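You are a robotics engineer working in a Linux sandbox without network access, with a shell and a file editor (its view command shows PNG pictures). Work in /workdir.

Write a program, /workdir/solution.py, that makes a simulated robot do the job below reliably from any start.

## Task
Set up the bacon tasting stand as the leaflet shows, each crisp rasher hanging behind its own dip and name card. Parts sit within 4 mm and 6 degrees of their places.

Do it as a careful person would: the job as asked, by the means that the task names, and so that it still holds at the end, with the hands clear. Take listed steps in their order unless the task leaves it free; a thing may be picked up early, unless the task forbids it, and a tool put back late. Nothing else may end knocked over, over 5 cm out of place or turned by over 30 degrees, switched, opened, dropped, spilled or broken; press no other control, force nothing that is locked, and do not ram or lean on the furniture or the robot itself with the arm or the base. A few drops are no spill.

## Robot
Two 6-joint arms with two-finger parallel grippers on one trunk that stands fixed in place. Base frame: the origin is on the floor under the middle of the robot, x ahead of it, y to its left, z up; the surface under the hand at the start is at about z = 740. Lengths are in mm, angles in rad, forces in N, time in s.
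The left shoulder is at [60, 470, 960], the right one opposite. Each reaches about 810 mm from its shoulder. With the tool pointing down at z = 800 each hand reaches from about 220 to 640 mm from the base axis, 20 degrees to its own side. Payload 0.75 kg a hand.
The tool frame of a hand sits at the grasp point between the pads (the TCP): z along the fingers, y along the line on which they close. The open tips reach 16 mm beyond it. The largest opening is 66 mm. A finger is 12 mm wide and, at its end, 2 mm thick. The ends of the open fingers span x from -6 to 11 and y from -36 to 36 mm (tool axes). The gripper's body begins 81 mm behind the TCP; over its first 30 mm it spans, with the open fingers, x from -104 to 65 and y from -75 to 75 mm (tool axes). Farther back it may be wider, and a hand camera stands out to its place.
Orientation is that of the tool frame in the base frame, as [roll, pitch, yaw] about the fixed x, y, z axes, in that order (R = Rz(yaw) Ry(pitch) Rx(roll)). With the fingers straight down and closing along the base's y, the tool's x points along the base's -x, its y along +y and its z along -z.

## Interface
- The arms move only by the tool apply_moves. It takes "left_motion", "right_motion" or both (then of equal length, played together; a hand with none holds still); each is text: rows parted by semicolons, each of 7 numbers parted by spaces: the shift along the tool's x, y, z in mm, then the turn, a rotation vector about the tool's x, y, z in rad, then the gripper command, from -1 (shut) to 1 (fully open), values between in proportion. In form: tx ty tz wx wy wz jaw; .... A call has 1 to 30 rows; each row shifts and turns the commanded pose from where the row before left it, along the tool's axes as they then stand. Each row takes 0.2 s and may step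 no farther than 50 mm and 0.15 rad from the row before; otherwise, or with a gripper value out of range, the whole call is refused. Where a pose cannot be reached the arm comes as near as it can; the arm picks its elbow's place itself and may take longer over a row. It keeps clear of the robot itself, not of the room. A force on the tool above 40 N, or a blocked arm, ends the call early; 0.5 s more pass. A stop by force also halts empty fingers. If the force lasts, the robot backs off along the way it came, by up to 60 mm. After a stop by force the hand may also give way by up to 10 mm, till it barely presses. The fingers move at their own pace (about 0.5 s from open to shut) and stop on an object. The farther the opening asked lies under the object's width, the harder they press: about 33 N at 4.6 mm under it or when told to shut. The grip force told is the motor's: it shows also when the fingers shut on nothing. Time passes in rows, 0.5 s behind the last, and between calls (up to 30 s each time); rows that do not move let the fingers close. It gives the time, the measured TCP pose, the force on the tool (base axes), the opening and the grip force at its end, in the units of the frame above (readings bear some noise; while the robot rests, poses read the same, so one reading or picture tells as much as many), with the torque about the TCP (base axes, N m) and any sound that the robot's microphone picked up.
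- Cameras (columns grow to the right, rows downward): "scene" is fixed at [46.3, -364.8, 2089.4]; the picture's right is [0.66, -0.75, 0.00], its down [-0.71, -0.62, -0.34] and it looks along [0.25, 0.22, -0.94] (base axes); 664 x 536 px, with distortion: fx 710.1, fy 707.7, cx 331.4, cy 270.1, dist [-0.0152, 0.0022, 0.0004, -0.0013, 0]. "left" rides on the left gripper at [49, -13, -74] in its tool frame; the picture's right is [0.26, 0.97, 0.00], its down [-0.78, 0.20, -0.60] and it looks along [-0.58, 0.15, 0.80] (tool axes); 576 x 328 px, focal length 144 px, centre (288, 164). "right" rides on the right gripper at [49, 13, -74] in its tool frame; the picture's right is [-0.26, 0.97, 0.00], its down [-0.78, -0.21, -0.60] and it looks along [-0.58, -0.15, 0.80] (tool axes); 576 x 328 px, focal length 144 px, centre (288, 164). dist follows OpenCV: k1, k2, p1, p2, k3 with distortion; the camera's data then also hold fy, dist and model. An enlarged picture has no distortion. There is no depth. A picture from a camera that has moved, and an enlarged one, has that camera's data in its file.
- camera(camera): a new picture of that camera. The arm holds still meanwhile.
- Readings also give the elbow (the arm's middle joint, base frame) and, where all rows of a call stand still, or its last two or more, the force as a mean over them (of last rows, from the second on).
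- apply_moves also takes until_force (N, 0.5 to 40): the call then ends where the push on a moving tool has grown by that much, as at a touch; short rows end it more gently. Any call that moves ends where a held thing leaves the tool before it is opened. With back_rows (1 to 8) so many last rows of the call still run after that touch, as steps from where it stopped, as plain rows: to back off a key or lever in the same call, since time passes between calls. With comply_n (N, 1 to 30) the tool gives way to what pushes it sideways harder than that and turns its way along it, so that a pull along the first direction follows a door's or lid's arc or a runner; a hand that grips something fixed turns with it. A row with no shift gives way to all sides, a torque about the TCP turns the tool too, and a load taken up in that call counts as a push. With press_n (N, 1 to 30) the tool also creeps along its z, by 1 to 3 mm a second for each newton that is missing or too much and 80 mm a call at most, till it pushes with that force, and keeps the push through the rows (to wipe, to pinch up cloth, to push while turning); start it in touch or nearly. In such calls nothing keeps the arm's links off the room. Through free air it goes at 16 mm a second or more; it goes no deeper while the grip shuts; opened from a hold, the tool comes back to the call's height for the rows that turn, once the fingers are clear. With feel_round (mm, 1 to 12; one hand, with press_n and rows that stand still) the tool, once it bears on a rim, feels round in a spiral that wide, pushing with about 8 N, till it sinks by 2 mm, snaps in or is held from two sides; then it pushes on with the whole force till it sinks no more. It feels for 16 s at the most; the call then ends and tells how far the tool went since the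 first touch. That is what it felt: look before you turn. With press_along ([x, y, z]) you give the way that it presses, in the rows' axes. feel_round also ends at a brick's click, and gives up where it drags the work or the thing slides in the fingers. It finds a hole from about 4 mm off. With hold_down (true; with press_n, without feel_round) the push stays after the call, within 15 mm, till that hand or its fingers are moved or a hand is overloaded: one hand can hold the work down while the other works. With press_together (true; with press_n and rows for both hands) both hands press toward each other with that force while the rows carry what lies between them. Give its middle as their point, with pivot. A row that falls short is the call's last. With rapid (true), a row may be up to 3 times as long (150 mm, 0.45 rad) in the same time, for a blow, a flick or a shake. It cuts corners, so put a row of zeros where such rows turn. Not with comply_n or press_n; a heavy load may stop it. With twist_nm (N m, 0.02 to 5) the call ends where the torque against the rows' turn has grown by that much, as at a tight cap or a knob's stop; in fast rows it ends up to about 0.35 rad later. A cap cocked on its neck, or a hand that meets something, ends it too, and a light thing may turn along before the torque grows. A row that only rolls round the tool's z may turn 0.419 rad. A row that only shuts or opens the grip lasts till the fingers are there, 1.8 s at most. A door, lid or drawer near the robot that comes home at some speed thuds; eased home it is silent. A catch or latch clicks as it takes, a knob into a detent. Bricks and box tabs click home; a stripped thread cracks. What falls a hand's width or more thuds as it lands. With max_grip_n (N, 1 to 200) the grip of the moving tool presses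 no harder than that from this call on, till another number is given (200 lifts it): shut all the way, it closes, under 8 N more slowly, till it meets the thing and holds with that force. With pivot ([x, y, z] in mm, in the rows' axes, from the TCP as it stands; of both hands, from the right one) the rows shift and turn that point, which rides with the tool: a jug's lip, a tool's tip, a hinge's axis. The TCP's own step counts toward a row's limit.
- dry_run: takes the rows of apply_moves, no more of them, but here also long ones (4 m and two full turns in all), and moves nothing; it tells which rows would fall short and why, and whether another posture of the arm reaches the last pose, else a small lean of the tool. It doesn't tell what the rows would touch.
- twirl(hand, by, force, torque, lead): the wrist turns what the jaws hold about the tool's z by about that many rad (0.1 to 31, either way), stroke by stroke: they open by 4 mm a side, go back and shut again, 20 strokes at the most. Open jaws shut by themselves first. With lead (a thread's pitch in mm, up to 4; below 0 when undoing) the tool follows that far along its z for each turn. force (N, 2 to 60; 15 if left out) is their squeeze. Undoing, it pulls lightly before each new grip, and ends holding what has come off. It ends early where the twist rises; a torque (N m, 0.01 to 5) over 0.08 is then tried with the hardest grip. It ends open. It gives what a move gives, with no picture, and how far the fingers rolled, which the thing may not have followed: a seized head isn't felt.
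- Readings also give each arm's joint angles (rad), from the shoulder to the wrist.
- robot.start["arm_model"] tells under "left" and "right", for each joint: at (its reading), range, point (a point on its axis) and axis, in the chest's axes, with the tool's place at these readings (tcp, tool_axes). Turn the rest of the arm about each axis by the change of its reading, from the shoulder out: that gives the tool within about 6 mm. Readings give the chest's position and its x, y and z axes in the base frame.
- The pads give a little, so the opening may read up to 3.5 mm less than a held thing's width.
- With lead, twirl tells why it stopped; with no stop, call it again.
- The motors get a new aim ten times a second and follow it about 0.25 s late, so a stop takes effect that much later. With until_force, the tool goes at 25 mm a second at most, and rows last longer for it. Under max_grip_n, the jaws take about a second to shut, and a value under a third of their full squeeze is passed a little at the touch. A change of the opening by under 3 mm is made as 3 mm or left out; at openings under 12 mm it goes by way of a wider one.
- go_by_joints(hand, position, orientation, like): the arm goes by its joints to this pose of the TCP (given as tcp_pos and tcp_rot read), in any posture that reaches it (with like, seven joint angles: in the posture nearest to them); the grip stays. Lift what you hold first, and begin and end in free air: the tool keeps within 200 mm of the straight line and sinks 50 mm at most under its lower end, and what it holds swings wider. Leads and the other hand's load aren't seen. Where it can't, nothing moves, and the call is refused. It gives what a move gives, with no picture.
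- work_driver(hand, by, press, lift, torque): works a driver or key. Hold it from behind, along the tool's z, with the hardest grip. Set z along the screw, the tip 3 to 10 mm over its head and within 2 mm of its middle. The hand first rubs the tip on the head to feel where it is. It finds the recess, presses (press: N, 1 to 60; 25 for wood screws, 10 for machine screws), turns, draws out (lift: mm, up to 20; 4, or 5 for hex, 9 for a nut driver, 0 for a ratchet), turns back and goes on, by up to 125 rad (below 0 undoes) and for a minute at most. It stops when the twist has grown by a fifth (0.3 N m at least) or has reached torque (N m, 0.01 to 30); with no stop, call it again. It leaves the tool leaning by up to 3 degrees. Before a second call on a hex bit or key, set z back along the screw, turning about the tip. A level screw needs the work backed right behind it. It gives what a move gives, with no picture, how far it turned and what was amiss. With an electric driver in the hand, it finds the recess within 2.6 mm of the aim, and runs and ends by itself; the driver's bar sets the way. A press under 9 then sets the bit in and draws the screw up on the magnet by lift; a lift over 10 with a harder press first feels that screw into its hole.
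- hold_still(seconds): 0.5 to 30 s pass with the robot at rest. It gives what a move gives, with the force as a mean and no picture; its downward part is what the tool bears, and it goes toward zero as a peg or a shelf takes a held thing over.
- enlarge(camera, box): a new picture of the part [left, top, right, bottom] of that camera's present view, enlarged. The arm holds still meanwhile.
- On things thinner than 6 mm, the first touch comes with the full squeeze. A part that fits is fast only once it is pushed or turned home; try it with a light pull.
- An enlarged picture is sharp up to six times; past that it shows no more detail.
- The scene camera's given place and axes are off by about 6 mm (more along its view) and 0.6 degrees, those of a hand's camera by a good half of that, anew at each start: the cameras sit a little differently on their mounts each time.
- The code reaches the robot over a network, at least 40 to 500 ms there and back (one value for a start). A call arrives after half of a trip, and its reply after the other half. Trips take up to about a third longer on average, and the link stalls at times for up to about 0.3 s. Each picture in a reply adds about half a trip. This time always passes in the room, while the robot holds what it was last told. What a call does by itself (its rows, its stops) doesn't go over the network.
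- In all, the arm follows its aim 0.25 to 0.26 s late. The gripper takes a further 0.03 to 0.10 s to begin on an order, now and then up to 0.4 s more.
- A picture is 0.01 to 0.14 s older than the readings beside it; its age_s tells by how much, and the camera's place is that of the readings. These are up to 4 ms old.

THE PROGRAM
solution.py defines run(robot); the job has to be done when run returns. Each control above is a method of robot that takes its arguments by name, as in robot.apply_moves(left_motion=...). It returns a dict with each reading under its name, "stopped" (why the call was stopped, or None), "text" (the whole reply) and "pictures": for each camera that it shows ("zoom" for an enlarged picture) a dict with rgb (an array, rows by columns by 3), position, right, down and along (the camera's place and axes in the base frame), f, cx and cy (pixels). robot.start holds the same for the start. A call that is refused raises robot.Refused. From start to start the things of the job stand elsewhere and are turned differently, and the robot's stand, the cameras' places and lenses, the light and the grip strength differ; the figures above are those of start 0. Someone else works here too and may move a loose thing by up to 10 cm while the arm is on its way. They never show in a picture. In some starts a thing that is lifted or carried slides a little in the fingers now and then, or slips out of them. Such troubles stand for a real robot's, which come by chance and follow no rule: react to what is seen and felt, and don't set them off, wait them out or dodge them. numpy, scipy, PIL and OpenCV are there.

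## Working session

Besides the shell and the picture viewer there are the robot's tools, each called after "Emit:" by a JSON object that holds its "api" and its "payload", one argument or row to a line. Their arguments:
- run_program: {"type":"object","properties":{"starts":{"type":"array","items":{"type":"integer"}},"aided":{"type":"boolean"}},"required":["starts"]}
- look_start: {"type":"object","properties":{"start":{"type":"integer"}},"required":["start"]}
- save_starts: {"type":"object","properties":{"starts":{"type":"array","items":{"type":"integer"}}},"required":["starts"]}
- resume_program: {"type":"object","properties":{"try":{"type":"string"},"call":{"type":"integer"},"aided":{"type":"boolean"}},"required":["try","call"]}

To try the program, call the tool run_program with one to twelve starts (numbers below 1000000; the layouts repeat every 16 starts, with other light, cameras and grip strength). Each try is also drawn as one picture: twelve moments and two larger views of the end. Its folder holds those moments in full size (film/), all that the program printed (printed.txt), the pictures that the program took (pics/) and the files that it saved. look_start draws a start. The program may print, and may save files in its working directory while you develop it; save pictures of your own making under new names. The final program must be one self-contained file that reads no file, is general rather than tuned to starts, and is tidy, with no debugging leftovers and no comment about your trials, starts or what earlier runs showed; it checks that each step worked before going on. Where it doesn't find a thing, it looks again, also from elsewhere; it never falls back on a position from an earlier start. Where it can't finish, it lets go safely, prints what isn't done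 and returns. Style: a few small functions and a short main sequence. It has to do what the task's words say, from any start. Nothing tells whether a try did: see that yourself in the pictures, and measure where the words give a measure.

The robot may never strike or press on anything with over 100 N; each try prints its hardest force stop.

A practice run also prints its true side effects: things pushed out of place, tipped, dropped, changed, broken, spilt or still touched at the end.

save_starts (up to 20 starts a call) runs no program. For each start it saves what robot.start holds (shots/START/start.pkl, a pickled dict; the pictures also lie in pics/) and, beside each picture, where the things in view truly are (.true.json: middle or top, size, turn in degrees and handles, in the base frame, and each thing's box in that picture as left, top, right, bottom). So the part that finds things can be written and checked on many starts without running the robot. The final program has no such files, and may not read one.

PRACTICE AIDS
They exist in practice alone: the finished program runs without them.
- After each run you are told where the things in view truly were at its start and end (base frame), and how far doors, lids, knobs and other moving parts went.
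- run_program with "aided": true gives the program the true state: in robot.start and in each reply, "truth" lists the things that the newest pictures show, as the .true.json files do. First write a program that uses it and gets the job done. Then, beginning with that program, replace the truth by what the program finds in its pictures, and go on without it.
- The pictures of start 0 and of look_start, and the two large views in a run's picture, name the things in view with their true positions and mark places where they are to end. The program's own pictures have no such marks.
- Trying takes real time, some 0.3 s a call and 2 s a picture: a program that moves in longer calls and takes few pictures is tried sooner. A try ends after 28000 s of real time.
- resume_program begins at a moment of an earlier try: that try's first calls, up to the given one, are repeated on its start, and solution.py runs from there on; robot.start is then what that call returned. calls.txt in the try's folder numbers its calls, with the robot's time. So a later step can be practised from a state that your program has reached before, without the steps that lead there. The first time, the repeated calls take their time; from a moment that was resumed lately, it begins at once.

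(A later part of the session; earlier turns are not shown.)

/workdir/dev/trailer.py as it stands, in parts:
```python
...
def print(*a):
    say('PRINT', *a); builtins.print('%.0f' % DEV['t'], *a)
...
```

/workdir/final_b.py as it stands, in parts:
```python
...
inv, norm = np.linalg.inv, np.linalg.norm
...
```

Emit:
{"api": "run_program", "payload": {
  "starts": [136,106,107,108,109]
}}

```text
start 136: the program ran to its end; ended at 1627 s after 697 calls; force stops 0; side effects: none; picture: runs/038_start136/film.png
truly, at the start (base frame, mm): walnut tasting stand middle [523.0, -165.0, 758.0], turned 105.0 degrees; brass post middle [308.0, 160.0, 829.0], turned -86.0 degrees; brass post middle [311.0, 106.0, 829.0], turned -86.0 degrees; bacon rail middle [309.0, -210.0, 747.0], turned -78.0 degrees; crisp maple rasher middle [545.0, -489.0, 815.0], turned -5.0 degrees; mustard cup middle [482.0, 290.0, 758.0], turned 129.0 degrees; maple name card middle [543.0, 125.0, 774.0], turned -93.0 degrees; crisp pepper rasher middle [422.0, -478.0, 815.0], turned -5.0 degrees; barbecue sauce cup middle [654.0, 101.0, 758.0], turned 157.0 degrees; pepper name card middle [447.0, 130.0, 774.0], turned -93.0 degrees; crisp chilli rasher middle [607.0, -495.0, 815.0], turned -5.0 degrees; ketchup cup middle [336.0, 262.0, 758.0], turned 88.0 degrees; chilli name card middle [495.0, 128.0, 774.0], turned -93.0 degrees; crisp herb rasher middle [484.0, -484.0, 815.0], turned -5.0 degrees; herb dip cup middle [722.0, 253.0, 758.0], turned 95.0 degrees; herb name card middle [400.0, 132.0, 774.0], turned -93.0 degrees
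truly, at the end (base frame, mm): walnut tasting stand middle [523.0, -164.0, 758.0], turned 105.0 degrees; brass post middle [432.0, -15.0, 833.0], turned -65.0 degrees; brass post middle [518.0, -340.0, 833.0], turned -113.0 degrees; bacon rail middle [475.0, -177.0, 905.0], turned -75.0 degrees; crisp maple rasher middle [506.0, -294.0, 871.0], turned 105.0 degrees; mustard cup middle [567.0, -277.0, 766.0], turned 68.0 degrees; maple name card middle [620.0, -263.0, 784.0], turned -75.0 degrees; crisp pepper rasher middle [485.0, -217.0, 871.0], turned 105.0 degrees; barbecue sauce cup middle [545.0, -200.0, 766.0], turned 163.0 degrees; pepper name card middle [599.0, -184.0, 784.0], turned -75.0 degrees; crisp chilli rasher middle [465.0, -138.0, 871.0], turned 105.0 degrees; ketchup cup middle [525.0, -122.0, 766.0], turned 43.0 degrees; chilli name card middle [579.0, -107.0, 784.0], turned -75.0 degrees; crisp herb rasher middle [444.0, -59.0, 871.0], turned 103.0 degrees; herb dip cup middle [505.0, -45.0, 766.0], turned 49.0 degrees; herb name card middle [558.0, -30.0, 784.0], turned -75.0 degrees
the left arm was stopped: stopped in row 7 (left hand): the held thing left the tool; the commanded pose is now the measured one
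the pepper cup is not where it was
the stand is set up

start 106: the program ran to its end; ended at 1406 s after 613 calls; force stops 0; side effects: none; picture: runs/038_start106/film.png
truly, at the start (base frame, mm): walnut tasting stand middle [488.0, -69.0, 758.0], turned -88.0 degrees; brass post middle [362.0, 243.0, 829.0], turned -83.0 degrees; brass post middle [368.0, 189.0, 829.0], turned -83.0 degrees; bacon rail middle [336.0, -130.0, 747.0], turned -88.0 degrees; crisp maple rasher middle [611.0, -419.0, 815.0], turned -8.0 degrees; mustard cup middle [452.0, 319.0, 758.0], turned -40.0 degrees; maple name card middle [599.0, 178.0, 774.0], turned -92.0 degrees; crisp pepper rasher middle [488.0, -401.0, 815.0], turned -8.0 degrees; barbecue sauce cup middle [656.0, -136.0, 758.0], turned -6.0 degrees; pepper name card middle [503.0, 182.0, 774.0], turned -92.0 degrees; crisp chilli rasher middle [672.0, -428.0, 815.0], turned -8.0 degrees; ketchup cup middle [561.0, 288.0, 758.0], turned 43.0 degrees; chilli name card middle [551.0, 180.0, 774.0], turned -92.0 degrees; crisp herb rasher middle [549.0, -410.0, 815.0], turned -8.0 degrees; herb dip cup middle [663.0, 250.0, 758.0], turned -15.0 degrees; herb name card middle [455.0, 184.0, 774.0], turned -92.0 degrees
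truly, at the end (base frame, mm): walnut tasting stand middle [488.0, -69.0, 758.0], turned -88.0 degrees; brass post middle [544.0, -235.0, 833.0], turned -139.0 degrees; brass post middle [532.0, 101.0, 833.0], turned -76.0 degrees; bacon rail middle [538.0, -67.0, 905.0], turned -88.0 degrees; crisp maple rasher middle [534.0, 52.0, 871.0], turned 92.0 degrees; mustard cup middle [472.0, 52.0, 766.0], turned -20.0 degrees; maple name card middle [416.0, 48.0, 784.0], turned -88.0 degrees; crisp pepper rasher middle [536.0, -29.0, 871.0], turned 92.0 degrees; barbecue sauce cup middle [475.0, -29.0, 766.0], turned -14.0 degrees; pepper name card middle [419.0, -32.0, 784.0], turned -88.0 degrees; crisp chilli rasher middle [540.0, -106.0, 871.0], turned 95.0 degrees; ketchup cup middle [478.0, -110.0, 766.0], turned 63.0 degrees; chilli name card middle [422.0, -112.0, 784.0], turned -88.0 degrees; crisp herb rasher middle [543.0, -188.0, 871.0], turned 91.0 degrees; herb dip cup middle [482.0, -188.0, 766.0], turned -12.0 degrees; herb name card middle [425.0, -192.0, 784.0], turned -88.0 degrees
the fingers did not close on the maple cup
the stand is set up

start 107: the program ran to its end; ended at 1321 s after 578 calls; force stops 0; side effects: none; picture: runs/038_start107/film.png
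truly, at the start (base frame, mm): walnut tasting stand middle [399.0, -165.0, 758.0], turned -94.0 degrees; brass post middle [216.0, 134.0, 829.0], turned -91.0 degrees; brass post middle [214.0, 80.0, 829.0], turned -91.0 degrees; bacon rail middle [536.0, -164.0, 747.0], turned -90.0 degrees; crisp maple rasher middle [434.0, -486.0, 815.0], turned 27.0 degrees; mustard cup middle [648.0, 195.0, 758.0], turned 26.0 degrees; maple name card middle [437.0, 117.0, 774.0], turned -85.0 degrees; crisp pepper rasher middle [324.0, -542.0, 815.0], turned 27.0 degrees; barbecue sauce cup middle [488.0, 204.0, 758.0], turned -96.0 degrees; pepper name card middle [342.0, 110.0, 774.0], turned -85.0 degrees; crisp chilli rasher middle [489.0, -457.0, 815.0], turned 27.0 degrees; ketchup cup middle [250.0, 214.0, 758.0], turned 115.0 degrees; chilli name card middle [389.0, 114.0, 774.0], turned -85.0 degrees; crisp herb rasher middle [379.0, -514.0, 815.0], turned 27.0 degrees; herb dip cup middle [338.0, 248.0, 758.0], turned 57.0 degrees; herb name card middle [294.0, 106.0, 774.0], turned -85.0 degrees
truly, at the end (base frame, mm): walnut tasting stand middle [399.0, -165.0, 758.0], turned -94.0 degrees; brass post middle [437.0, -336.0, 833.0], turned -54.0 degrees; brass post middle [460.0, -1.0, 833.0], turned 167.0 degrees; bacon rail middle [449.0, -168.0, 905.0], turned -94.0 degrees; crisp maple rasher middle [457.0, -50.0, 871.0], turned 85.0 degrees; mustard cup middle [395.0, -45.0, 766.0], turned 12.0 degrees; maple name card middle [340.0, -41.0, 784.0], turned -94.0 degrees; crisp pepper rasher middle [452.0, -129.0, 871.0], turned 86.0 degrees; barbecue sauce cup middle [391.0, -124.0, 766.0], turned -160.0 degrees; pepper name card middle [334.0, -119.0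, 784.0], turned -94.0 degrees; crisp chilli rasher middle [445.0, -210.0, 871.0], turned 86.0 degrees; ketchup cup middle [384.0, -203.0, 766.0], turned 141.0 degrees; chilli name card middle [328.0, -199.0, 784.0], turned -94.0 degrees; crisp herb rasher middle [440.0, -289.0, 871.0], turned 84.0 degrees; herb dip cup middle [380.0, -283.0, 766.0], turned -46.0 degrees; herb name card middle [322.0, -279.0, 784.0], turned -94.0 degrees
the stand is set up

start 108: the program ran to its end; ended at 1479 s after 590 calls; force stops 0; side effects: none; picture: runs/038_start108/film.png
truly, at the start (base frame, mm): walnut tasting stand middle [441.0, -215.0, 758.0], turned -93.0 degrees; brass post middle [258.0, -10.0, 829.0], turned -108.0 degrees; brass post middle [241.0, -61.0, 829.0], turned -108.0 degrees; bacon rail middle [272.0, -321.0, 747.0], turned 75.0 degrees; crisp maple rasher middle [385.0, -578.0, 815.0], turned -7.0 degrees; mustard cup middle [588.0, 72.0, 758.0], turned 111.0 degrees; maple name card middle [505.0, 39.0, 774.0], turned -88.0 degrees; crisp pepper rasher middle [262.0, -563.0, 815.0], turned -7.0 degrees; barbecue sauce cup middle [404.0, 206.0, 758.0], turned 50.0 degrees; pepper name card middle [409.0, 36.0, 774.0], turned -88.0 degrees; crisp chilli rasher middle [447.0, -585.0, 815.0], turned -7.0 degrees; ketchup cup middle [239.0, 157.0, 758.0], turned 84.0 degrees; chilli name card middle [457.0, 37.0, 774.0], turned -88.0 degrees; crisp herb rasher middle [324.0, -570.0, 815.0], turned -7.0 degrees; herb dip cup middle [346.0, 120.0, 758.0], turned 104.0 degrees; herb name card middle [361.0, 35.0, 774.0], turned -88.0 degrees
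truly, at the end (base frame, mm): walnut tasting stand middle [442.0, -215.0, 758.0], turned -93.0 degrees; brass post middle [482.0, -386.0, 833.0], turned -44.0 degrees; brass post middle [501.0, -50.0, 833.0], turned -150.0 degrees; bacon rail middle [492.0, -218.0, 905.0], turned 87.0 degrees; crisp maple rasher middle [498.0, -100.0, 871.0], turned 86.0 degrees; mustard cup middle [437.0, -96.0, 766.0], turned 118.0 degrees; maple name card middle [380.0, -90.0, 784.0], turned -93.0 degrees; crisp pepper rasher middle [494.0, -178.0, 871.0], turned 87.0 degrees; barbecue sauce cup middle [433.0, -173.0, 766.0], turned -4.0 degrees; pepper name card middle [376.0, -172.0, 784.0], turned -93.0 degrees; crisp chilli rasher middle [489.0, -258.0, 871.0], turned 87.0 degrees; ketchup cup middle [428.0, -253.0, 766.0], turned 102.0 degrees; chilli name card middle [372.0, -251.0, 784.0], turned -93.0 degrees; crisp herb rasher middle [485.0, -339.0, 871.0], turned 86.0 degrees; herb dip cup middle [424.0, -333.0, 766.0], turned 12.0 degrees; herb name card middle [368.0, -332.0, 784.0], turned -93.0 degrees
the chilli cup is not where it was
the stand is set up

start 109: the program ran to its end; ended at 1512 s after 677 calls; force stops 0; side effects: none; picture: runs/038_start109/film.png
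truly, at the start (base frame, mm): walnut tasting stand middle [446.0, -115.0, 758.0], turned -88.0 degrees; brass post middle [314.0, 175.0, 829.0], turned -76.0 degrees; brass post middle [326.0, 123.0, 829.0], turned -76.0 degrees; bacon rail middle [320.0, -185.0, 747.0], turned -90.0 degrees; crisp maple rasher middle [569.0, -494.0, 815.0], turned -24.0 degrees; mustard cup middle [566.0, 303.0, 758.0], turned 168.0 degrees; maple name card middle [553.0, 198.0, 774.0], turned -87.0 degrees; crisp pepper rasher middle [456.0, -443.0, 815.0], turned -24.0 degrees; barbecue sauce cup middle [694.0, 274.0, 758.0], turned -160.0 degrees; pepper name card middle [457.0, 193.0, 774.0], turned -87.0 degrees; crisp chilli rasher middle [626.0, -519.0, 815.0], turned -24.0 degrees; ketchup cup middle [452.0, 318.0, 758.0], turned 80.0 degrees; chilli name card middle [505.0, 195.0, 774.0], turned -87.0 degrees; crisp herb rasher middle [513.0, -469.0, 815.0], turned -24.0 degrees; herb dip cup middle [689.0, 137.0, 758.0], turned -36.0 degrees; herb name card middle [409.0, 191.0, 774.0], turned -87.0 degrees
truly, at the end (base frame, mm): walnut tasting stand middle [446.0, -115.0, 758.0], turned -88.0 degrees; brass post middle [502.0, -281.0, 833.0], turned -136.0 degrees; brass post middle [490.0, 55.0, 833.0], turned -61.0 degrees; bacon rail middle [496.0, -112.0, 905.0], turned -88.0 degrees; crisp maple rasher middle [491.0, 7.0, 871.0], turned 92.0 degrees; mustard cup middle [431.0, 4.0, 766.0], turned 150.0 degrees; maple name card middle [375.0, 2.0, 784.0], turned -88.0 degrees; crisp pepper rasher middle [495.0, -73.0, 871.0], turned 92.0 degrees; barbecue sauce cup middle [433.0, -76.0, 766.0], turned 156.0 degrees; pepper name card middle [377.0, -78.0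, 784.0], turned -88.0 degrees; crisp chilli rasher middle [499.0, -152.0, 871.0], turned 92.0 degrees; ketchup cup middle [437.0, -154.0, 766.0], turned 2.0 degrees; chilli name card middle [380.0, -158.0, 784.0], turned -88.0 degrees; crisp herb rasher middle [501.0, -234.0, 871.0], turned 90.0 degrees; herb dip cup middle [438.0, -236.0, 766.0], turned -46.0 degrees; herb name card middle [383.0, -238.0, 784.0], turned -88.0 degrees
the chilli cup is not where it was
the right arm was stopped: stopped in row 6 (right hand): the held thing left the tool; the commanded pose is now the measured one
no hand can bring the pepper cup to its place
the left arm was stopped: stopped in row 8 (left hand): the held thing left the tool; the commanded pose is now the measured one
the stand is set up
```

```bash
cd /workdir; ls runs/038_start109 runs/038_start109/film | head -40; grep -l "truly" -r runs/038_start109 | head; cat > dev/check.py <<'EOF'
import re,sys,numpy as np
G={'maple':-120,'mustard':-120,'pepper':-40,'barbecue':-40,'chilli':40,'ketchup':40,'herb':120}
for line in sys.stdin:
    it=[(n.strip(),np.array(eval(p)),float(a)) for n,p,a in re.findall(r'([a-z ]+) middle (\[.*?\]), turned (-?[\d.]+)',line)]
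    if not it:continue
    s=it[0];best=None
    for dyaw in np.arange(-.5,.51,.05):
        a=np.radians(s[2]+dyaw);R=np.array([[np.cos(a),np.sin(a)],[-np.sin(a),np.cos(a)]]);out=[]
        for n,p,t in it[1:]:
            q=R@(p-s[1])[:2];x=next((v for k,v in G.items() if k in n),0)
            g={'post':(np.sign(q[0])*168,50,833),'rail':(0,50,905),'rasher':(x,50,871),'cup':(x,-12,766),'card':(x,-68,784)}[n.split()[-1]]
            out.append((n,np.linalg.norm(np.r_[q,p[2]]-g),0 if n.split()[-1] in('post','cup') else abs((t-s[2]+90)%180-90)))
        c=sum(o[1]**2 for o in out if 'post' in o[0])
        if best is None or c<best[0]:best=c,out
    o=best[1];w=max(o,key=lambda x:x[1]);v=max(o,key=lambda x:x[2]);print(line[:4],len(o),'parts; worst %.1f mm (%s), %.0f deg (%s)'%(w[1],w[0],v[2],v[0]))
EOF
python dev/check.py <<'EOF'
136 : walnut tasting stand middle [523.0, -164.0, 758.0], turned 105.0 degrees; brass post middle [432.0, -15.0, 833.0], turned -65.0 degrees; brass post middle [518.0, -340.0, 833.0], turned -113.0 degrees; bacon rail middle [475.0, -177.0, 905.0], turned -75.0 degrees; crisp maple rasher middle [506.0, -294.0, 871.0], turned 105.0 degrees; mustard cup middle [567.0, -277.0, 766.0], turned 68.0 degrees; maple name card middle [620.0, -263.0, 784.0], turned -75.0 degrees; crisp pepper rasher middle [485.0, -217.0, 871.0], turned 105.0 degrees; barbecue sauce cup middle [545.0, -200.0, 766.0], turned 163.0 degrees; pepper name card middle [599.0, -184.0, 784.0], turned -75.0 degrees; crisp chilli rasher middle [465.0, -138.0, 871.0], turned 105.0 degrees; ketchup cup middle [525.0, -122.0, 766.0], turned 43.0 degrees; chilli name card middle [579.0, -107.0, 784.0], turned -75.0 degrees; crisp herb rasher middle [444.0, -59.0, 871.0], turned 103.0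 degrees; herb dip cup middle [505.0, -45.0, 766.0], turned 49.0 degrees; herb name card middle [558.0, -30.0, 784.0], turned -75.0 degrees
106 : walnut tasting stand middle [488.0, -69.0, 758.0], turned -88.0 degrees; brass post middle [544.0, -235.0, 833.0], turned -139.0 degrees; brass post middle [532.0, 101.0, 833.0], turned -76.0 degrees; bacon rail middle [538.0, -67.0, 905.0], turned -88.0 degrees; crisp maple rasher middle [534.0, 52.0, 871.0], turned 92.0 degrees; mustard cup middle [472.0, 52.0, 766.0], turned -20.0 degrees; maple name card middle [416.0, 48.0, 784.0], turned -88.0 degrees; crisp pepper rasher middle [536.0, -29.0, 871.0], turned 92.0 degrees; barbecue sauce cup middle [475.0, -29.0, 766.0], turned -14.0 degrees; pepper name card middle [419.0, -32.0, 784.0], turned -88.0 degrees; crisp chilli rasher middle [540.0, -106.0, 871.0], turned 95.0 degrees; ketchup cup middle [478.0, -110.0, 766.0], turned 63.0 degrees; chilli name card middle [422.0, -112.0, 784.0], turned -88.0 degrees; crisp herb rasher middle [543.0, -188.0, 871.0], turned 91.0 degrees; herb dip cup middle [482.0, -188.0, 766.0], turned -12.0 degrees; herb name card middle [425.0, -192.0, 784.0], turned -88.0 degrees
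107 : walnut tasting stand middle [399.0, -165.0, 758.0], turned -94.0 degrees; brass post middle [437.0, -336.0, 833.0], turned -54.0 degrees; brass post middle [460.0, -1.0, 833.0], turned 167.0 degrees; bacon rail middle [449.0, -168.0, 905.0], turned -94.0 degrees; crisp maple rasher middle [457.0, -50.0, 871.0], turned 85.0 degrees; mustard cup middle [395.0, -45.0, 766.0], turned 12.0 degrees; maple name card middle [340.0, -41.0, 784.0], turned -94.0 degrees; crisp pepper rasher middle [452.0, -129.0, 871.0], turned 86.0 degrees; barbecue sauce cup middle [391.0, -124.0, 766.0], turned -160.0 degrees; pepper name card middle [334.0, -119.0, 784.0], turned -94.0 degrees; crisp chilli rasher middle [445.0, -210.0, 871.0], turned 86.0 degrees; ketchup cup middle [384.0, -203.0, 766.0], turned 141.0 degrees; chilli name card middle [328.0, -199.0, 784.0], turned -94.0 degrees; crisp herb rasher middle [440.0, -289.0, 871.0], turned 84.0 degrees; herb dip cup middle [380.0, -283.0, 766.0], turned -46.0 degrees; herb name card middle [322.0, -279.0, 784.0], turned -94.0 degrees
108 : walnut tasting stand middle [442.0, -215.0, 758.0], turned -93.0 degrees; brass post middle [482.0, -386.0, 833.0], turned -44.0 degrees; brass post middle [501.0, -50.0, 833.0], turned -150.0 degrees; bacon rail middle [492.0, -218.0, 905.0], turned 87.0 degrees; crisp maple rasher middle [498.0, -100.0, 871.0], turned 86.0 degrees; mustard cup middle [437.0, -96.0, 766.0], turned 118.0 degrees; maple name card middle [380.0, -90.0, 784.0], turned -93.0 degrees; crisp pepper rasher middle [494.0, -178.0, 871.0], turned 87.0 degrees; barbecue sauce cup middle [433.0, -173.0, 766.0], turned -4.0 degrees; pepper name card middle [376.0, -172.0, 784.0], turned -93.0 degrees; crisp chilli rasher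 middle [489.0, -258.0, 871.0], turned 87.0 degrees; ketchup cup middle [428.0, -253.0, 766.0], turned 102.0 degrees; chilli name card middle [372.0, -251.0, 784.0], turned -93.0 degrees; crisp herb rasher middle [485.0, -339.0, 871.0], turned 86.0 degrees; herb dip cup middle [424.0, -333.0, 766.0], turned 12.0 degrees; herb name card middle [368.0, -332.0, 784.0], turned -93.0 degrees
109 : walnut tasting stand middle [446.0, -115.0, 758.0], turned -88.0 degrees; brass post middle [502.0, -281.0, 833.0], turned -136.0 degrees; brass post middle [490.0, 55.0, 833.0], turned -61.0 degrees; bacon rail middle [496.0, -112.0, 905.0], turned -88.0 degrees; crisp maple rasher middle [491.0, 7.0, 871.0], turned 92.0 degrees; mustard cup middle [431.0, 4.0, 766.0], turned 150.0 degrees; maple name card middle [375.0, 2.0, 784.0], turned -88.0 degrees; crisp pepper rasher middle [495.0, -73.0, 871.0], turned 92.0 degrees; barbecue sauce cup middle [433.0, -76.0, 766.0], turned 156.0 degrees; pepper name card middle [377.0, -78.0, 784.0], turned -88.0 degrees; crisp chilli rasher middle [499.0, -152.0, 871.0], turned 92.0 degrees; ketchup cup middle [437.0, -154.0, 766.0], turned 2.0 degrees; chilli name card middle [380.0, -158.0, 784.0], turned -88.0 degrees; crisp herb rasher middle [501.0, -234.0, 871.0], turned 90.0 degrees; herb dip cup middle [438.0, -236.0, 766.0], turned -46.0 degrees; herb name card middle [383.0, -238.0, 784.0], turned -88.0 degrees
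EOF
```

```text
runs/038_start109:
calls.txt
film
film.png
pics
printed.txt
solution.py

runs/038_start109/film:
00_0s.png
01_69s.png
02_111s.png
03_168s.png
04_250s.png
05_357s.png
06_502s.png
07_692s.png
08_954s.png
09_1121s.png
10_1315s.png
11_1512s.png
runs/038_start109/solution.py
136  15 parts; worst 1.9 mm (crisp herb rasher), 2 deg (crisp herb rasher)
106  15 parts; worst 2.2 mm (herb dip cup), 3 deg (crisp chilli rasher)
107  15 parts; worst 2.0 mm (crisp chilli rasher), 2 deg (crisp herb rasher)
108  15 parts; worst 2.1 mm (crisp maple rasher), 1 deg (crisp maple rasher)
109  15 parts; worst 2.1 mm (ketchup cup), 2 deg (crisp herb rasher)
```

View /workdir/runs/038_start109/film.png

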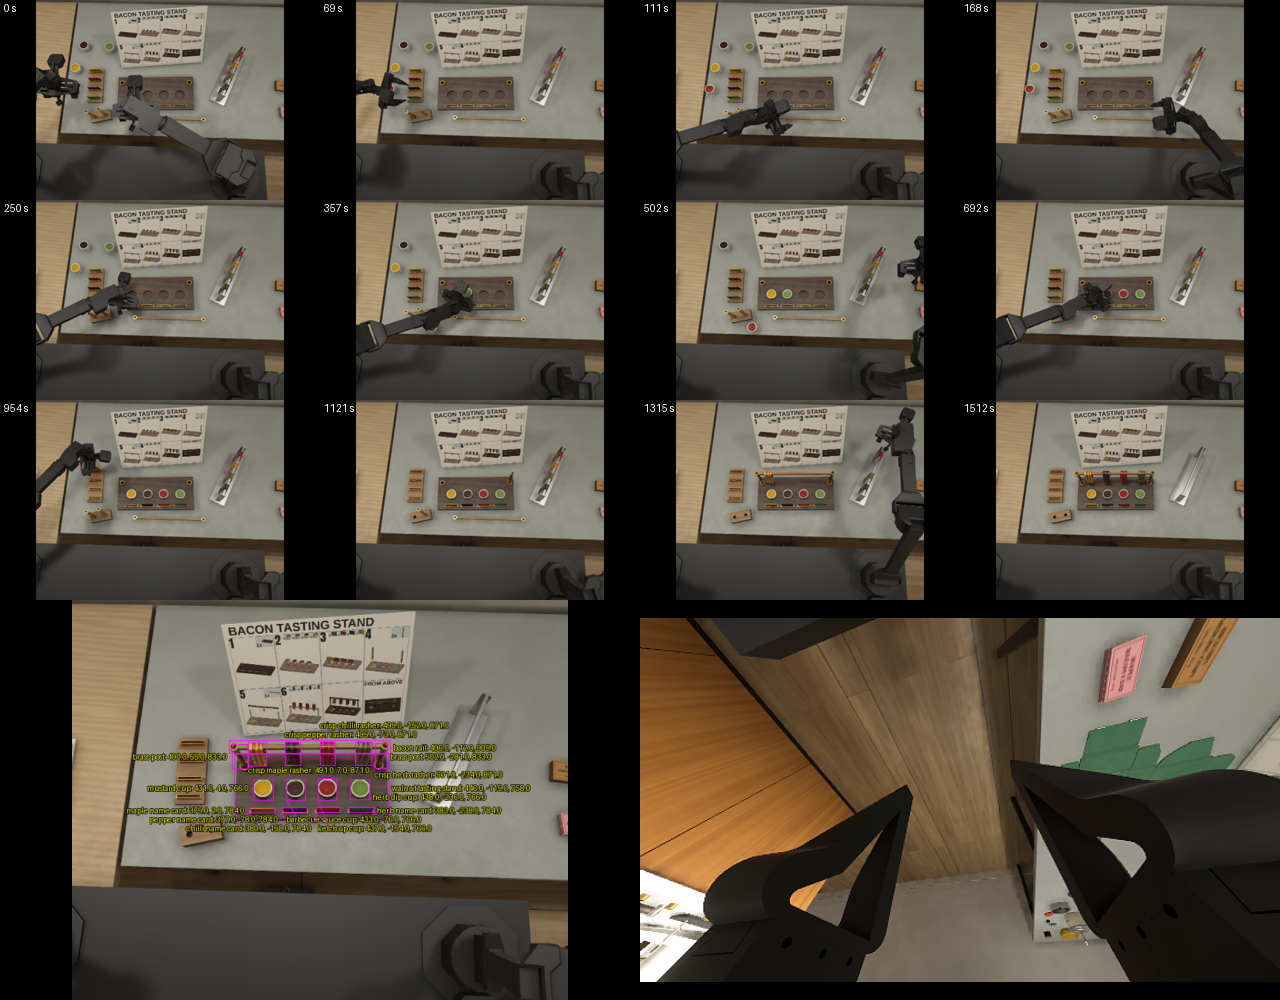

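Emit:
{"api": "run_program", "payload": {
  "starts": [110,111,135,112,113]
}}

```text
start 110: the program ran to its end; ended at 1457 s after 626 calls; force stops 0; side effects: none; picture: runs/039_start110/film.png
truly, at the start (base frame, mm): walnut tasting stand middle [441.0, -166.0, 758.0], turned -88.0 degrees; brass post middle [321.0, 147.0, 829.0], turned -99.0 degrees; brass post middle [313.0, 94.0, 829.0], turned -99.0 degrees; bacon rail middle [310.0, -147.0, 747.0], turned -93.0 degrees; crisp maple rasher middle [574.0, -524.0, 815.0], turned -20.0 degrees; mustard cup middle [590.0, -6.0, 758.0], turned -133.0 degrees; maple name card middle [531.0, 89.0, 774.0], turned -92.0 degrees; crisp pepper rasher middle [457.0, -482.0, 815.0], turned -20.0 degrees; barbecue sauce cup middle [679.0, 142.0, 758.0], turned -128.0 degrees; pepper name card middle [436.0, 92.0, 774.0], turned -92.0 degrees; crisp chilli rasher middle [632.0, -545.0, 815.0], turned -20.0 degrees; ketchup cup middle [707.0, 230.0, 758.0], turned 122.0 degrees; chilli name card middle [484.0, 91.0, 774.0], turned -92.0 degrees; crisp herb rasher middle [515.0, -503.0, 815.0], turned -20.0 degrees; herb dip cup middle [547.0, 230.0, 758.0], turned -152.0 degrees; herb name card middle [388.0, 94.0, 774.0], turned -92.0 degrees
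truly, at the end (base frame, mm): walnut tasting stand middle [441.0, -166.0, 758.0], turned -88.0 degrees; brass post middle [496.0, -332.0, 833.0], turned -49.0 degrees; brass post middle [485.0, 4.0, 833.0], turned -117.0 degrees; bacon rail middle [491.0, -165.0, 905.0], turned -88.0 degrees; crisp maple rasher middle [487.0, -44.0, 871.0], turned 91.0 degrees; mustard cup middle [426.0, -45.0, 766.0], turned -160.0 degrees; maple name card middle [370.0, -48.0, 784.0], turned -88.0 degrees; crisp pepper rasher middle [489.0, -124.0, 871.0], turned 91.0 degrees; barbecue sauce cup middle [428.0, -127.0, 766.0], turned -125.0 degrees; pepper name card middle [372.0, -128.0, 784.0], turned -88.0 degrees; crisp chilli rasher middle [493.0, -203.0, 871.0], turned 91.0 degrees; ketchup cup middle [431.0, -205.0, 766.0], turned 114.0 degrees; chilli name card middle [374.0, -207.0, 784.0], turned -89.0 degrees; crisp herb rasher middle [494.0, -285.0, 871.0], turned 91.0 degrees; herb dip cup middle [433.0, -285.0, 766.0], turned -168.0 degrees; herb name card middle [377.0, -287.0, 784.0], turned -88.0 degrees
the stand is set up

start 111: the program ran to its end; ended at 1402 s after 603 calls; force stops 0; side effects: none; picture: runs/039_start111/film.png
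truly, at the start (base frame, mm): walnut tasting stand middle [465.0, -246.0, 758.0], turned -79.0 degrees; brass post middle [248.0, 75.0, 829.0], turned -79.0 degrees; brass post middle [259.0, 22.0, 829.0], turned -79.0 degrees; bacon rail middle [298.0, -239.0, 747.0], turned 84.0 degrees; crisp maple rasher middle [522.0, -575.0, 815.0], turned -6.0 degrees; mustard cup middle [502.0, 134.0, 758.0], turned 28.0 degrees; maple name card middle [488.0, 33.0, 774.0], turned -88.0 degrees; crisp pepper rasher middle [398.0, -562.0, 815.0], turned -6.0 degrees; barbecue sauce cup middle [416.0, 139.0, 758.0], turned -64.0 degrees; pepper name card middle [392.0, 29.0, 774.0], turned -88.0 degrees; crisp chilli rasher middle [583.0, -581.0, 815.0], turned -6.0 degrees; ketchup cup middle [337.0, 176.0, 758.0], turned -165.0 degrees; chilli name card middle [440.0, 31.0, 774.0], turned -88.0 degrees; crisp herb rasher middle [460.0, -568.0, 815.0], turned -6.0 degrees; herb dip cup middle [614.0, 121.0, 758.0], turned 148.0 degrees; herb name card middle [344.0, 28.0, 774.0], turned -88.0 degrees
truly, at the end (base frame, mm): walnut tasting stand middle [465.0, -245.0, 758.0], turned -79.0 degrees; brass post middle [545.0, -402.0, 833.0], turned -139.0 degrees; brass post middle [483.0, -71.0, 833.0], turned -105.0 degrees; bacon rail middle [514.0, -236.0, 905.0], turned 101.0 degrees; crisp maple rasher middle [492.0, -118.0, 871.0], turned 100.0 degrees; mustard cup middle [432.0, -130.0, 766.0], turned 20.0 degrees; maple name card middle [375.0, -140.0, 784.0], turned -80.0 degrees; crisp pepper rasher middle [506.0, -199.0, 871.0], turned 99.0 degrees; barbecue sauce cup middle [446.0, -207.0, 766.0], turned -83.0 degrees; pepper name card middle [390.0, -218.0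, 784.0], turned -79.0 degrees; crisp chilli rasher middle [520.0, -276.0, 871.0], turned 100.0 degrees; ketchup cup middle [461.0, -287.0, 766.0], turned 176.0 degrees; chilli name card middle [405.0, -297.0, 784.0], turned -79.0 degrees; crisp herb rasher middle [536.0, -355.0, 871.0], turned 100.0 degrees; herb dip cup middle [474.0, -366.0, 766.0], turned 49.0 degrees; herb name card middle [420.0, -377.0, 784.0], turned -80.0 degrees
the stand is set up

start 135: the program ran to its end; ended at 1471 s after 678 calls; force stops 0; side effects: none; picture: runs/039_start135/film.png
truly, at the start (base frame, mm): walnut tasting stand middle [467.0, -105.0, 758.0], turned -90.0 degrees; brass post middle [304.0, 196.0, 829.0], turned -65.0 degrees; brass post middle [326.0, 147.0, 829.0], turned -65.0 degrees; bacon rail middle [320.0, -158.0, 747.0], turned -82.0 degrees; crisp maple rasher middle [590.0, -415.0, 815.0], turned 15.0 degrees; mustard cup middle [304.0, 321.0, 758.0], turned -120.0 degrees; maple name card middle [563.0, 217.0, 774.0], turned -85.0 degrees; crisp pepper rasher middle [470.0, -446.0, 815.0], turned 15.0 degrees; barbecue sauce cup middle [645.0, 209.0, 758.0], turned -3.0 degrees; pepper name card middle [467.0, 209.0, 774.0], turned -85.0 degrees; crisp chilli rasher middle [650.0, -400.0, 815.0], turned 15.0 degrees; ketchup cup middle [530.0, 313.0, 758.0], turned 62.0 degrees; chilli name card middle [515.0, 213.0, 774.0], turned -85.0 degrees; crisp herb rasher middle [530.0, -431.0, 815.0], turned 15.0 degrees; herb dip cup middle [645.0, 118.0, 758.0], turned -68.0 degrees; herb name card middle [419.0, 205.0, 774.0], turned -85.0 degrees
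truly, at the end (base frame, mm): walnut tasting stand middle [467.0, -105.0, 758.0], turned -90.0 degrees; brass post middle [517.0, -272.0, 833.0], turned -115.0 degrees; brass post middle [517.0, 64.0, 833.0], turned -51.0 degrees; bacon rail middle [518.0, -105.0, 905.0], turned -90.0 degrees; crisp maple rasher middle [517.0, 12.0, 871.0], turned 90.0 degrees; mustard cup middle [456.0, 15.0, 766.0], turned 140.0 degrees; maple name card middle [399.0, 14.0, 784.0], turned -90.0 degrees; crisp pepper rasher middle [519.0, -66.0, 871.0], turned 90.0 degrees; barbecue sauce cup middle [455.0, -66.0, 766.0], turned -21.0 degrees; pepper name card middle [399.0, -65.0, 784.0], turned -90.0 degrees; crisp chilli rasher middle [517.0, -146.0, 871.0], turned 90.0 degrees; ketchup cup middle [455.0, -143.0, 766.0], turned 22.0 degrees; chilli name card middle [400.0, -144.0, 784.0], turned -90.0 degrees; crisp herb rasher middle [518.0, -226.0, 871.0], turned 90.0 degrees; herb dip cup middle [454.0, -225.0, 766.0], turned -88.0 degrees; herb name card middle [400.0, -225.0, 784.0], turned -90.0 degrees
the pepper cup is not where it was
the stand is set up

start 112: the program ran to its end; ended at 1328 s after 562 calls; force stops 0; side effects: none; picture: runs/039_start112/film.png
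truly, at the start (base frame, mm): walnut tasting stand middle [418.0, -85.0, 758.0], turned -86.0 degrees; brass post middle [254.0, 251.0, 829.0], turned -85.0 degrees; brass post middle [258.0, 198.0, 829.0], turned -85.0 degrees; bacon rail middle [256.0, -50.0, 747.0], turned 96.0 degrees; crisp maple rasher middle [397.0, -377.0, 815.0], turned 7.0 degrees; mustard cup middle [435.0, 298.0, 758.0], turned 74.0 degrees; maple name card middle [481.0, 194.0, 774.0], turned -82.0 degrees; crisp pepper rasher middle [274.0, -391.0, 815.0], turned 7.0 degrees; barbecue sauce cup middle [358.0, 374.0, 758.0], turned -95.0 degrees; pepper name card middle [386.0, 180.0, 774.0], turned -82.0 degrees; crisp chilli rasher middle [458.0, -370.0, 815.0], turned 7.0 degrees; ketchup cup middle [333.0, 298.0, 758.0], turned 80.0 degrees; chilli name card middle [434.0, 187.0, 774.0], turned -82.0 degrees; crisp herb rasher middle [335.0, -384.0, 815.0], turned 7.0 degrees; herb dip cup middle [528.0, 303.0, 758.0], turned -90.0 degrees; herb name card middle [339.0, 173.0, 774.0], turned -82.0 degrees
truly, at the end (base frame, mm): walnut tasting stand middle [418.0, -85.0, 758.0], turned -86.0 degrees; brass post middle [481.0, -249.0, 833.0], turned -144.0 degrees; brass post middle [454.0, 86.0, 833.0], turned -76.0 degrees; bacon rail middle [467.0, -80.0, 905.0], turned 94.0 degrees; crisp maple rasher middle [457.0, 39.0, 871.0], turned 95.0 degrees; mustard cup middle [395.0, 34.0, 766.0], turned 59.0 degrees; maple name card middle [341.0, 30.0, 784.0], turned -86.0 degrees; crisp pepper rasher middle [464.0, -39.0, 871.0], turned 93.0 degrees; barbecue sauce cup middle [402.0, -45.0, 766.0], turned -180.0 degrees; pepper name card middle [347.0, -51.0, 784.0], turned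 -86.0 degrees; crisp chilli rasher middle [470.0, -120.0, 871.0], turned 94.0 degrees; ketchup cup middle [408.0, -126.0, 766.0], turned 124.0 degrees; chilli name card middle [354.0, -131.0, 784.0], turned -86.0 degrees; crisp herb rasher middle [476.0, -200.0, 871.0], turned 93.0 degrees; herb dip cup middle [415.0, -204.0, 766.0], turned -76.0 degrees; herb name card middle [359.0, -209.0, 784.0], turned -86.0 degrees
the stand is set up

start 113: the program ran to its end; ended at 1574 s after 635 calls; force stops 0; side effects: none; picture: runs/039_start113/film.png
truly, at the start (base frame, mm): walnut tasting stand middle [489.0, -79.0, 758.0], turned -97.0 degrees; brass post middle [336.0, 186.0, 829.0], turned -86.0 degrees; brass post middle [340.0, 132.0, 829.0], turned -86.0 degrees; bacon rail middle [306.0, -127.0, 747.0], turned 84.0 degrees; crisp maple rasher middle [555.0, -399.0, 815.0], turned -5.0 degrees; mustard cup middle [702.0, 236.0, 758.0], turned 108.0 degrees; maple name card middle [567.0, 221.0, 774.0], turned -85.0 degrees; crisp pepper rasher middle [431.0, -388.0, 815.0], turned -5.0 degrees; barbecue sauce cup middle [345.0, 274.0, 758.0], turned 21.0 degrees; pepper name card middle [471.0, 213.0, 774.0], turned -85.0 degrees; crisp chilli rasher middle [616.0, -405.0, 815.0], turned -5.0 degrees; ketchup cup middle [423.0, 332.0, 758.0], turned 53.0 degrees; chilli name card middle [519.0, 217.0, 774.0], turned -85.0 degrees; crisp herb rasher middle [493.0, -394.0, 815.0], turned -5.0 degrees; herb dip cup middle [692.0, 363.0, 758.0], turned -118.0 degrees; herb name card middle [423.0, 209.0, 774.0], turned -85.0 degrees
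truly, at the end (base frame, mm): walnut tasting stand middle [489.0, -79.0, 758.0], turned -97.0 degrees; brass post middle [519.0, -252.0, 833.0], turned -87.0 degrees; brass post middle [559.0, 81.0, 833.0], turned -109.0 degrees; bacon rail middle [539.0, -85.0, 905.0], turned 83.0 degrees; crisp maple rasher middle [554.0, 34.0, 871.0], turned 80.0 degrees; mustard cup middle [493.0, 40.0, 766.0], turned 120.0 degrees; maple name card middle [436.0, 49.0, 784.0], turned -97.0 degrees; crisp pepper rasher middle [543.0, -47.0, 871.0], turned 82.0 degrees; barbecue sauce cup middle [482.0, -38.0, 766.0], turned 73.0 degrees; pepper name card middle [427.0, -32.0, 784.0], turned -97.0 degrees; crisp chilli rasher middle [533.0, -125.0, 871.0], turned 83.0 degrees; ketchup cup middle [473.0, -119.0, 766.0], turned 67.0 degrees; chilli name card middle [416.0, -112.0, 784.0], turned -97.0 degrees; crisp herb rasher middle [525.0, -205.0, 871.0], turned 82.0 degrees; herb dip cup middle [463.0, -196.0, 766.0], turned -116.0 degrees; herb name card middle [408.0, -191.0, 784.0], turned -97.0 degrees
the herb cup is not where it was
the stand is set up
```

```bash
cd /workdir; python dev/check.py <<'EOF'
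110 : walnut tasting stand middle [441.0, -166.0, 758.0], turned -88.0 degrees; brass post middle [496.0, -332.0, 833.0], turned -49.0 degrees; brass post middle [485.0, 4.0, 833.0], turned -117.0 degrees; bacon rail middle [491.0, -165.0, 905.0], turned -88.0 degrees; crisp maple rasher middle [487.0, -44.0, 871.0], turned 91.0 degrees; mustard cup middle [426.0, -45.0, 766.0], turned -160.0 degrees; maple name card middle [370.0, -48.0, 784.0], turned -88.0 degrees; crisp pepper rasher middle [489.0, -124.0, 871.0], turned 91.0 degrees; barbecue sauce cup middle [428.0, -127.0, 766.0], turned -125.0 degrees; pepper name card middle [372.0, -128.0, 784.0], turned -88.0 degrees; crisp chilli rasher middle [493.0, -203.0, 871.0], turned 91.0 degrees; ketchup cup middle [431.0, -205.0, 766.0], turned 114.0 degrees; chilli name card middle [374.0, -207.0, 784.0], turned -89.0 degrees; crisp herb rasher middle [494.0, -285.0, 871.0], turned 91.0 degrees; herb dip cup middle [433.0, -285.0, 766.0], turned -168.0 degrees; herb name card middle [377.0, -287.0, 784.0], turned -88.0 degrees
111 : walnut tasting stand middle [465.0, -245.0, 758.0], turned -79.0 degrees; brass post middle [545.0, -402.0, 833.0], turned -139.0 degrees; brass post middle [483.0, -71.0, 833.0], turned -105.0 degrees; bacon rail middle [514.0, -236.0, 905.0], turned 101.0 degrees; crisp maple rasher middle [492.0, -118.0, 871.0], turned 100.0 degrees; mustard cup middle [432.0, -130.0, 766.0], turned 20.0 degrees; maple name card middle [375.0, -140.0, 784.0], turned -80.0 degrees; crisp pepper rasher middle [506.0, -199.0, 871.0], turned 99.0 degrees; barbecue sauce cup middle [446.0, -207.0, 766.0], turned -83.0 degrees; pepper name card middle [390.0, -218.0, 784.0], turned -79.0 degrees; crisp chilli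 rasher middle [520.0, -276.0, 871.0], turned 100.0 degrees; ketchup cup middle [461.0, -287.0, 766.0], turned 176.0 degrees; chilli name card middle [405.0, -297.0, 784.0], turned -79.0 degrees; crisp herb rasher middle [536.0, -355.0, 871.0], turned 100.0 degrees; herb dip cup middle [474.0, -366.0, 766.0], turned 49.0 degrees; herb name card middle [420.0, -377.0, 784.0], turned -80.0 degrees
135 : walnut tasting stand middle [467.0, -105.0, 758.0], turned -90.0 degrees; brass post middle [517.0, -272.0, 833.0], turned -115.0 degrees; brass post middle [517.0, 64.0, 833.0], turned -51.0 degrees; bacon rail middle [518.0, -105.0, 905.0], turned -90.0 degrees; crisp maple rasher middle [517.0, 12.0, 871.0], turned 90.0 degrees; mustard cup middle [456.0, 15.0, 766.0], turned 140.0 degrees; maple name card middle [399.0, 14.0, 784.0], turned -90.0 degrees; crisp pepper rasher middle [519.0, -66.0, 871.0], turned 90.0 degrees; barbecue sauce cup middle [455.0, -66.0, 766.0], turned -21.0 degrees; pepper name card middle [399.0, -65.0, 784.0], turned -90.0 degrees; crisp chilli rasher middle [517.0, -146.0, 871.0], turned 90.0 degrees; ketchup cup middle [455.0, -143.0, 766.0], turned 22.0 degrees; chilli name card middle [400.0, -144.0, 784.0], turned -90.0 degrees; crisp herb rasher middle [518.0, -226.0, 871.0], turned 90.0 degrees; herb dip cup middle [454.0, -225.0, 766.0], turned -88.0 degrees; herb name card middle [400.0, -225.0, 784.0], turned -90.0 degrees
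112 : walnut tasting stand middle [418.0, -85.0, 758.0], turned -86.0 degrees; brass post middle [481.0, -249.0, 833.0], turned -144.0 degrees; brass post middle [454.0, 86.0, 833.0], turned -76.0 degrees; bacon rail middle [467.0, -80.0, 905.0], turned 94.0 degrees; crisp maple rasher middle [457.0, 39.0, 871.0], turned 95.0 degrees; mustard cup middle [395.0, 34.0, 766.0], turned 59.0 degrees; maple name card middle [341.0, 30.0, 784.0], turned -86.0 degrees; crisp pepper rasher middle [464.0, -39.0, 871.0], turned 93.0 degrees; barbecue sauce cup middle [402.0, -45.0, 766.0], turned -180.0 degrees; pepper name card middle [347.0, -51.0, 784.0], turned -86.0 degrees; crisp chilli rasher middle [470.0, -120.0, 871.0], turned 94.0 degrees; ketchup cup middle [408.0, -126.0, 766.0], turned 124.0 degrees; chilli name card middle [354.0, -131.0, 784.0], turned -86.0 degrees; crisp herb rasher middle [476.0, -200.0, 871.0], turned 93.0 degrees; herb dip cup middle [415.0, -204.0, 766.0], turned -76.0 degrees; herb name card middle [359.0, -209.0, 784.0], turned -86.0 degrees
113 : walnut tasting stand middle [489.0, -79.0, 758.0], turned -97.0 degrees; brass post middle [519.0, -252.0, 833.0], turned -87.0 degrees; brass post middle [559.0, 81.0, 833.0], turned -109.0 degrees; bacon rail middle [539.0, -85.0, 905.0], turned 83.0 degrees; crisp maple rasher middle [554.0, 34.0, 871.0], turned 80.0 degrees; mustard cup middle [493.0, 40.0, 766.0], turned 120.0 degrees; maple name card middle [436.0, 49.0, 784.0], turned -97.0 degrees; crisp pepper rasher middle [543.0, -47.0, 871.0], turned 82.0 degrees; barbecue sauce cup middle [482.0, -38.0, 766.0], turned 73.0 degrees; pepper name card middle [427.0, -32.0, 784.0], turned -97.0 degrees; crisp chilli rasher middle [533.0, -125.0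, 871.0], turned 83.0 degrees; ketchup cup middle [473.0, -119.0, 766.0], turned 67.0 degrees; chilli name card middle [416.0, -112.0, 784.0], turned -97.0 degrees; crisp herb rasher middle [525.0, -205.0, 871.0], turned 82.0 degrees; herb dip cup middle [463.0, -196.0, 766.0], turned -116.0 degrees; herb name card middle [408.0, -191.0, 784.0], turned -97.0 degrees
EOF
cmp solution.py final_b.py && echo same; grep -nE "open\(|pickle|truth|import |print\(" solution.py; for r in 038_start136 038_start109 038_start106; do echo == $r; grep -nE "left the tool|stopped" runs/$r/calls.txt | head; done; head -5 runs/038_start136/calls.txt | cut -c1-200
```

```text
110  15 parts; worst 1.8 mm (mustard cup), 1 deg (crisp maple rasher)
111  15 parts; worst 2.6 mm (crisp pepper rasher), 2 deg (crisp pepper rasher)
135  15 parts; worst 3.1 mm (crisp maple rasher), 0 deg (brass post)
112  15 parts; worst 2.3 mm (crisp pepper rasher), 1 deg (crisp maple rasher)
113  15 parts; worst 2.2 mm (mustard cup), 3 deg (crisp maple rasher)
same
6:import functools
7:import itertools
8:from dataclasses import dataclass, replace
10:import cv2
11:import numpy as np
12:from scipy.optimize import least_squares, linear_sum_assignment
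13:from scipy.spatial import ConvexHull
14:from scipy.spatial.transform import Rotation
1480:                print(trouble)
1500:            print(trouble)
1537:        print(trouble)
1547:        print(trouble)
1550:    print('not done: ' + ', '.join(undone) if undone else 'the stand is set up')
== 038_start136
== 038_start109
== 038_start106
1 6.6 s apply_moves
2 9.9 s apply_moves
3 16.7 s apply_moves
4 20.7 s apply_moves
5 20.9 s enlarge
```

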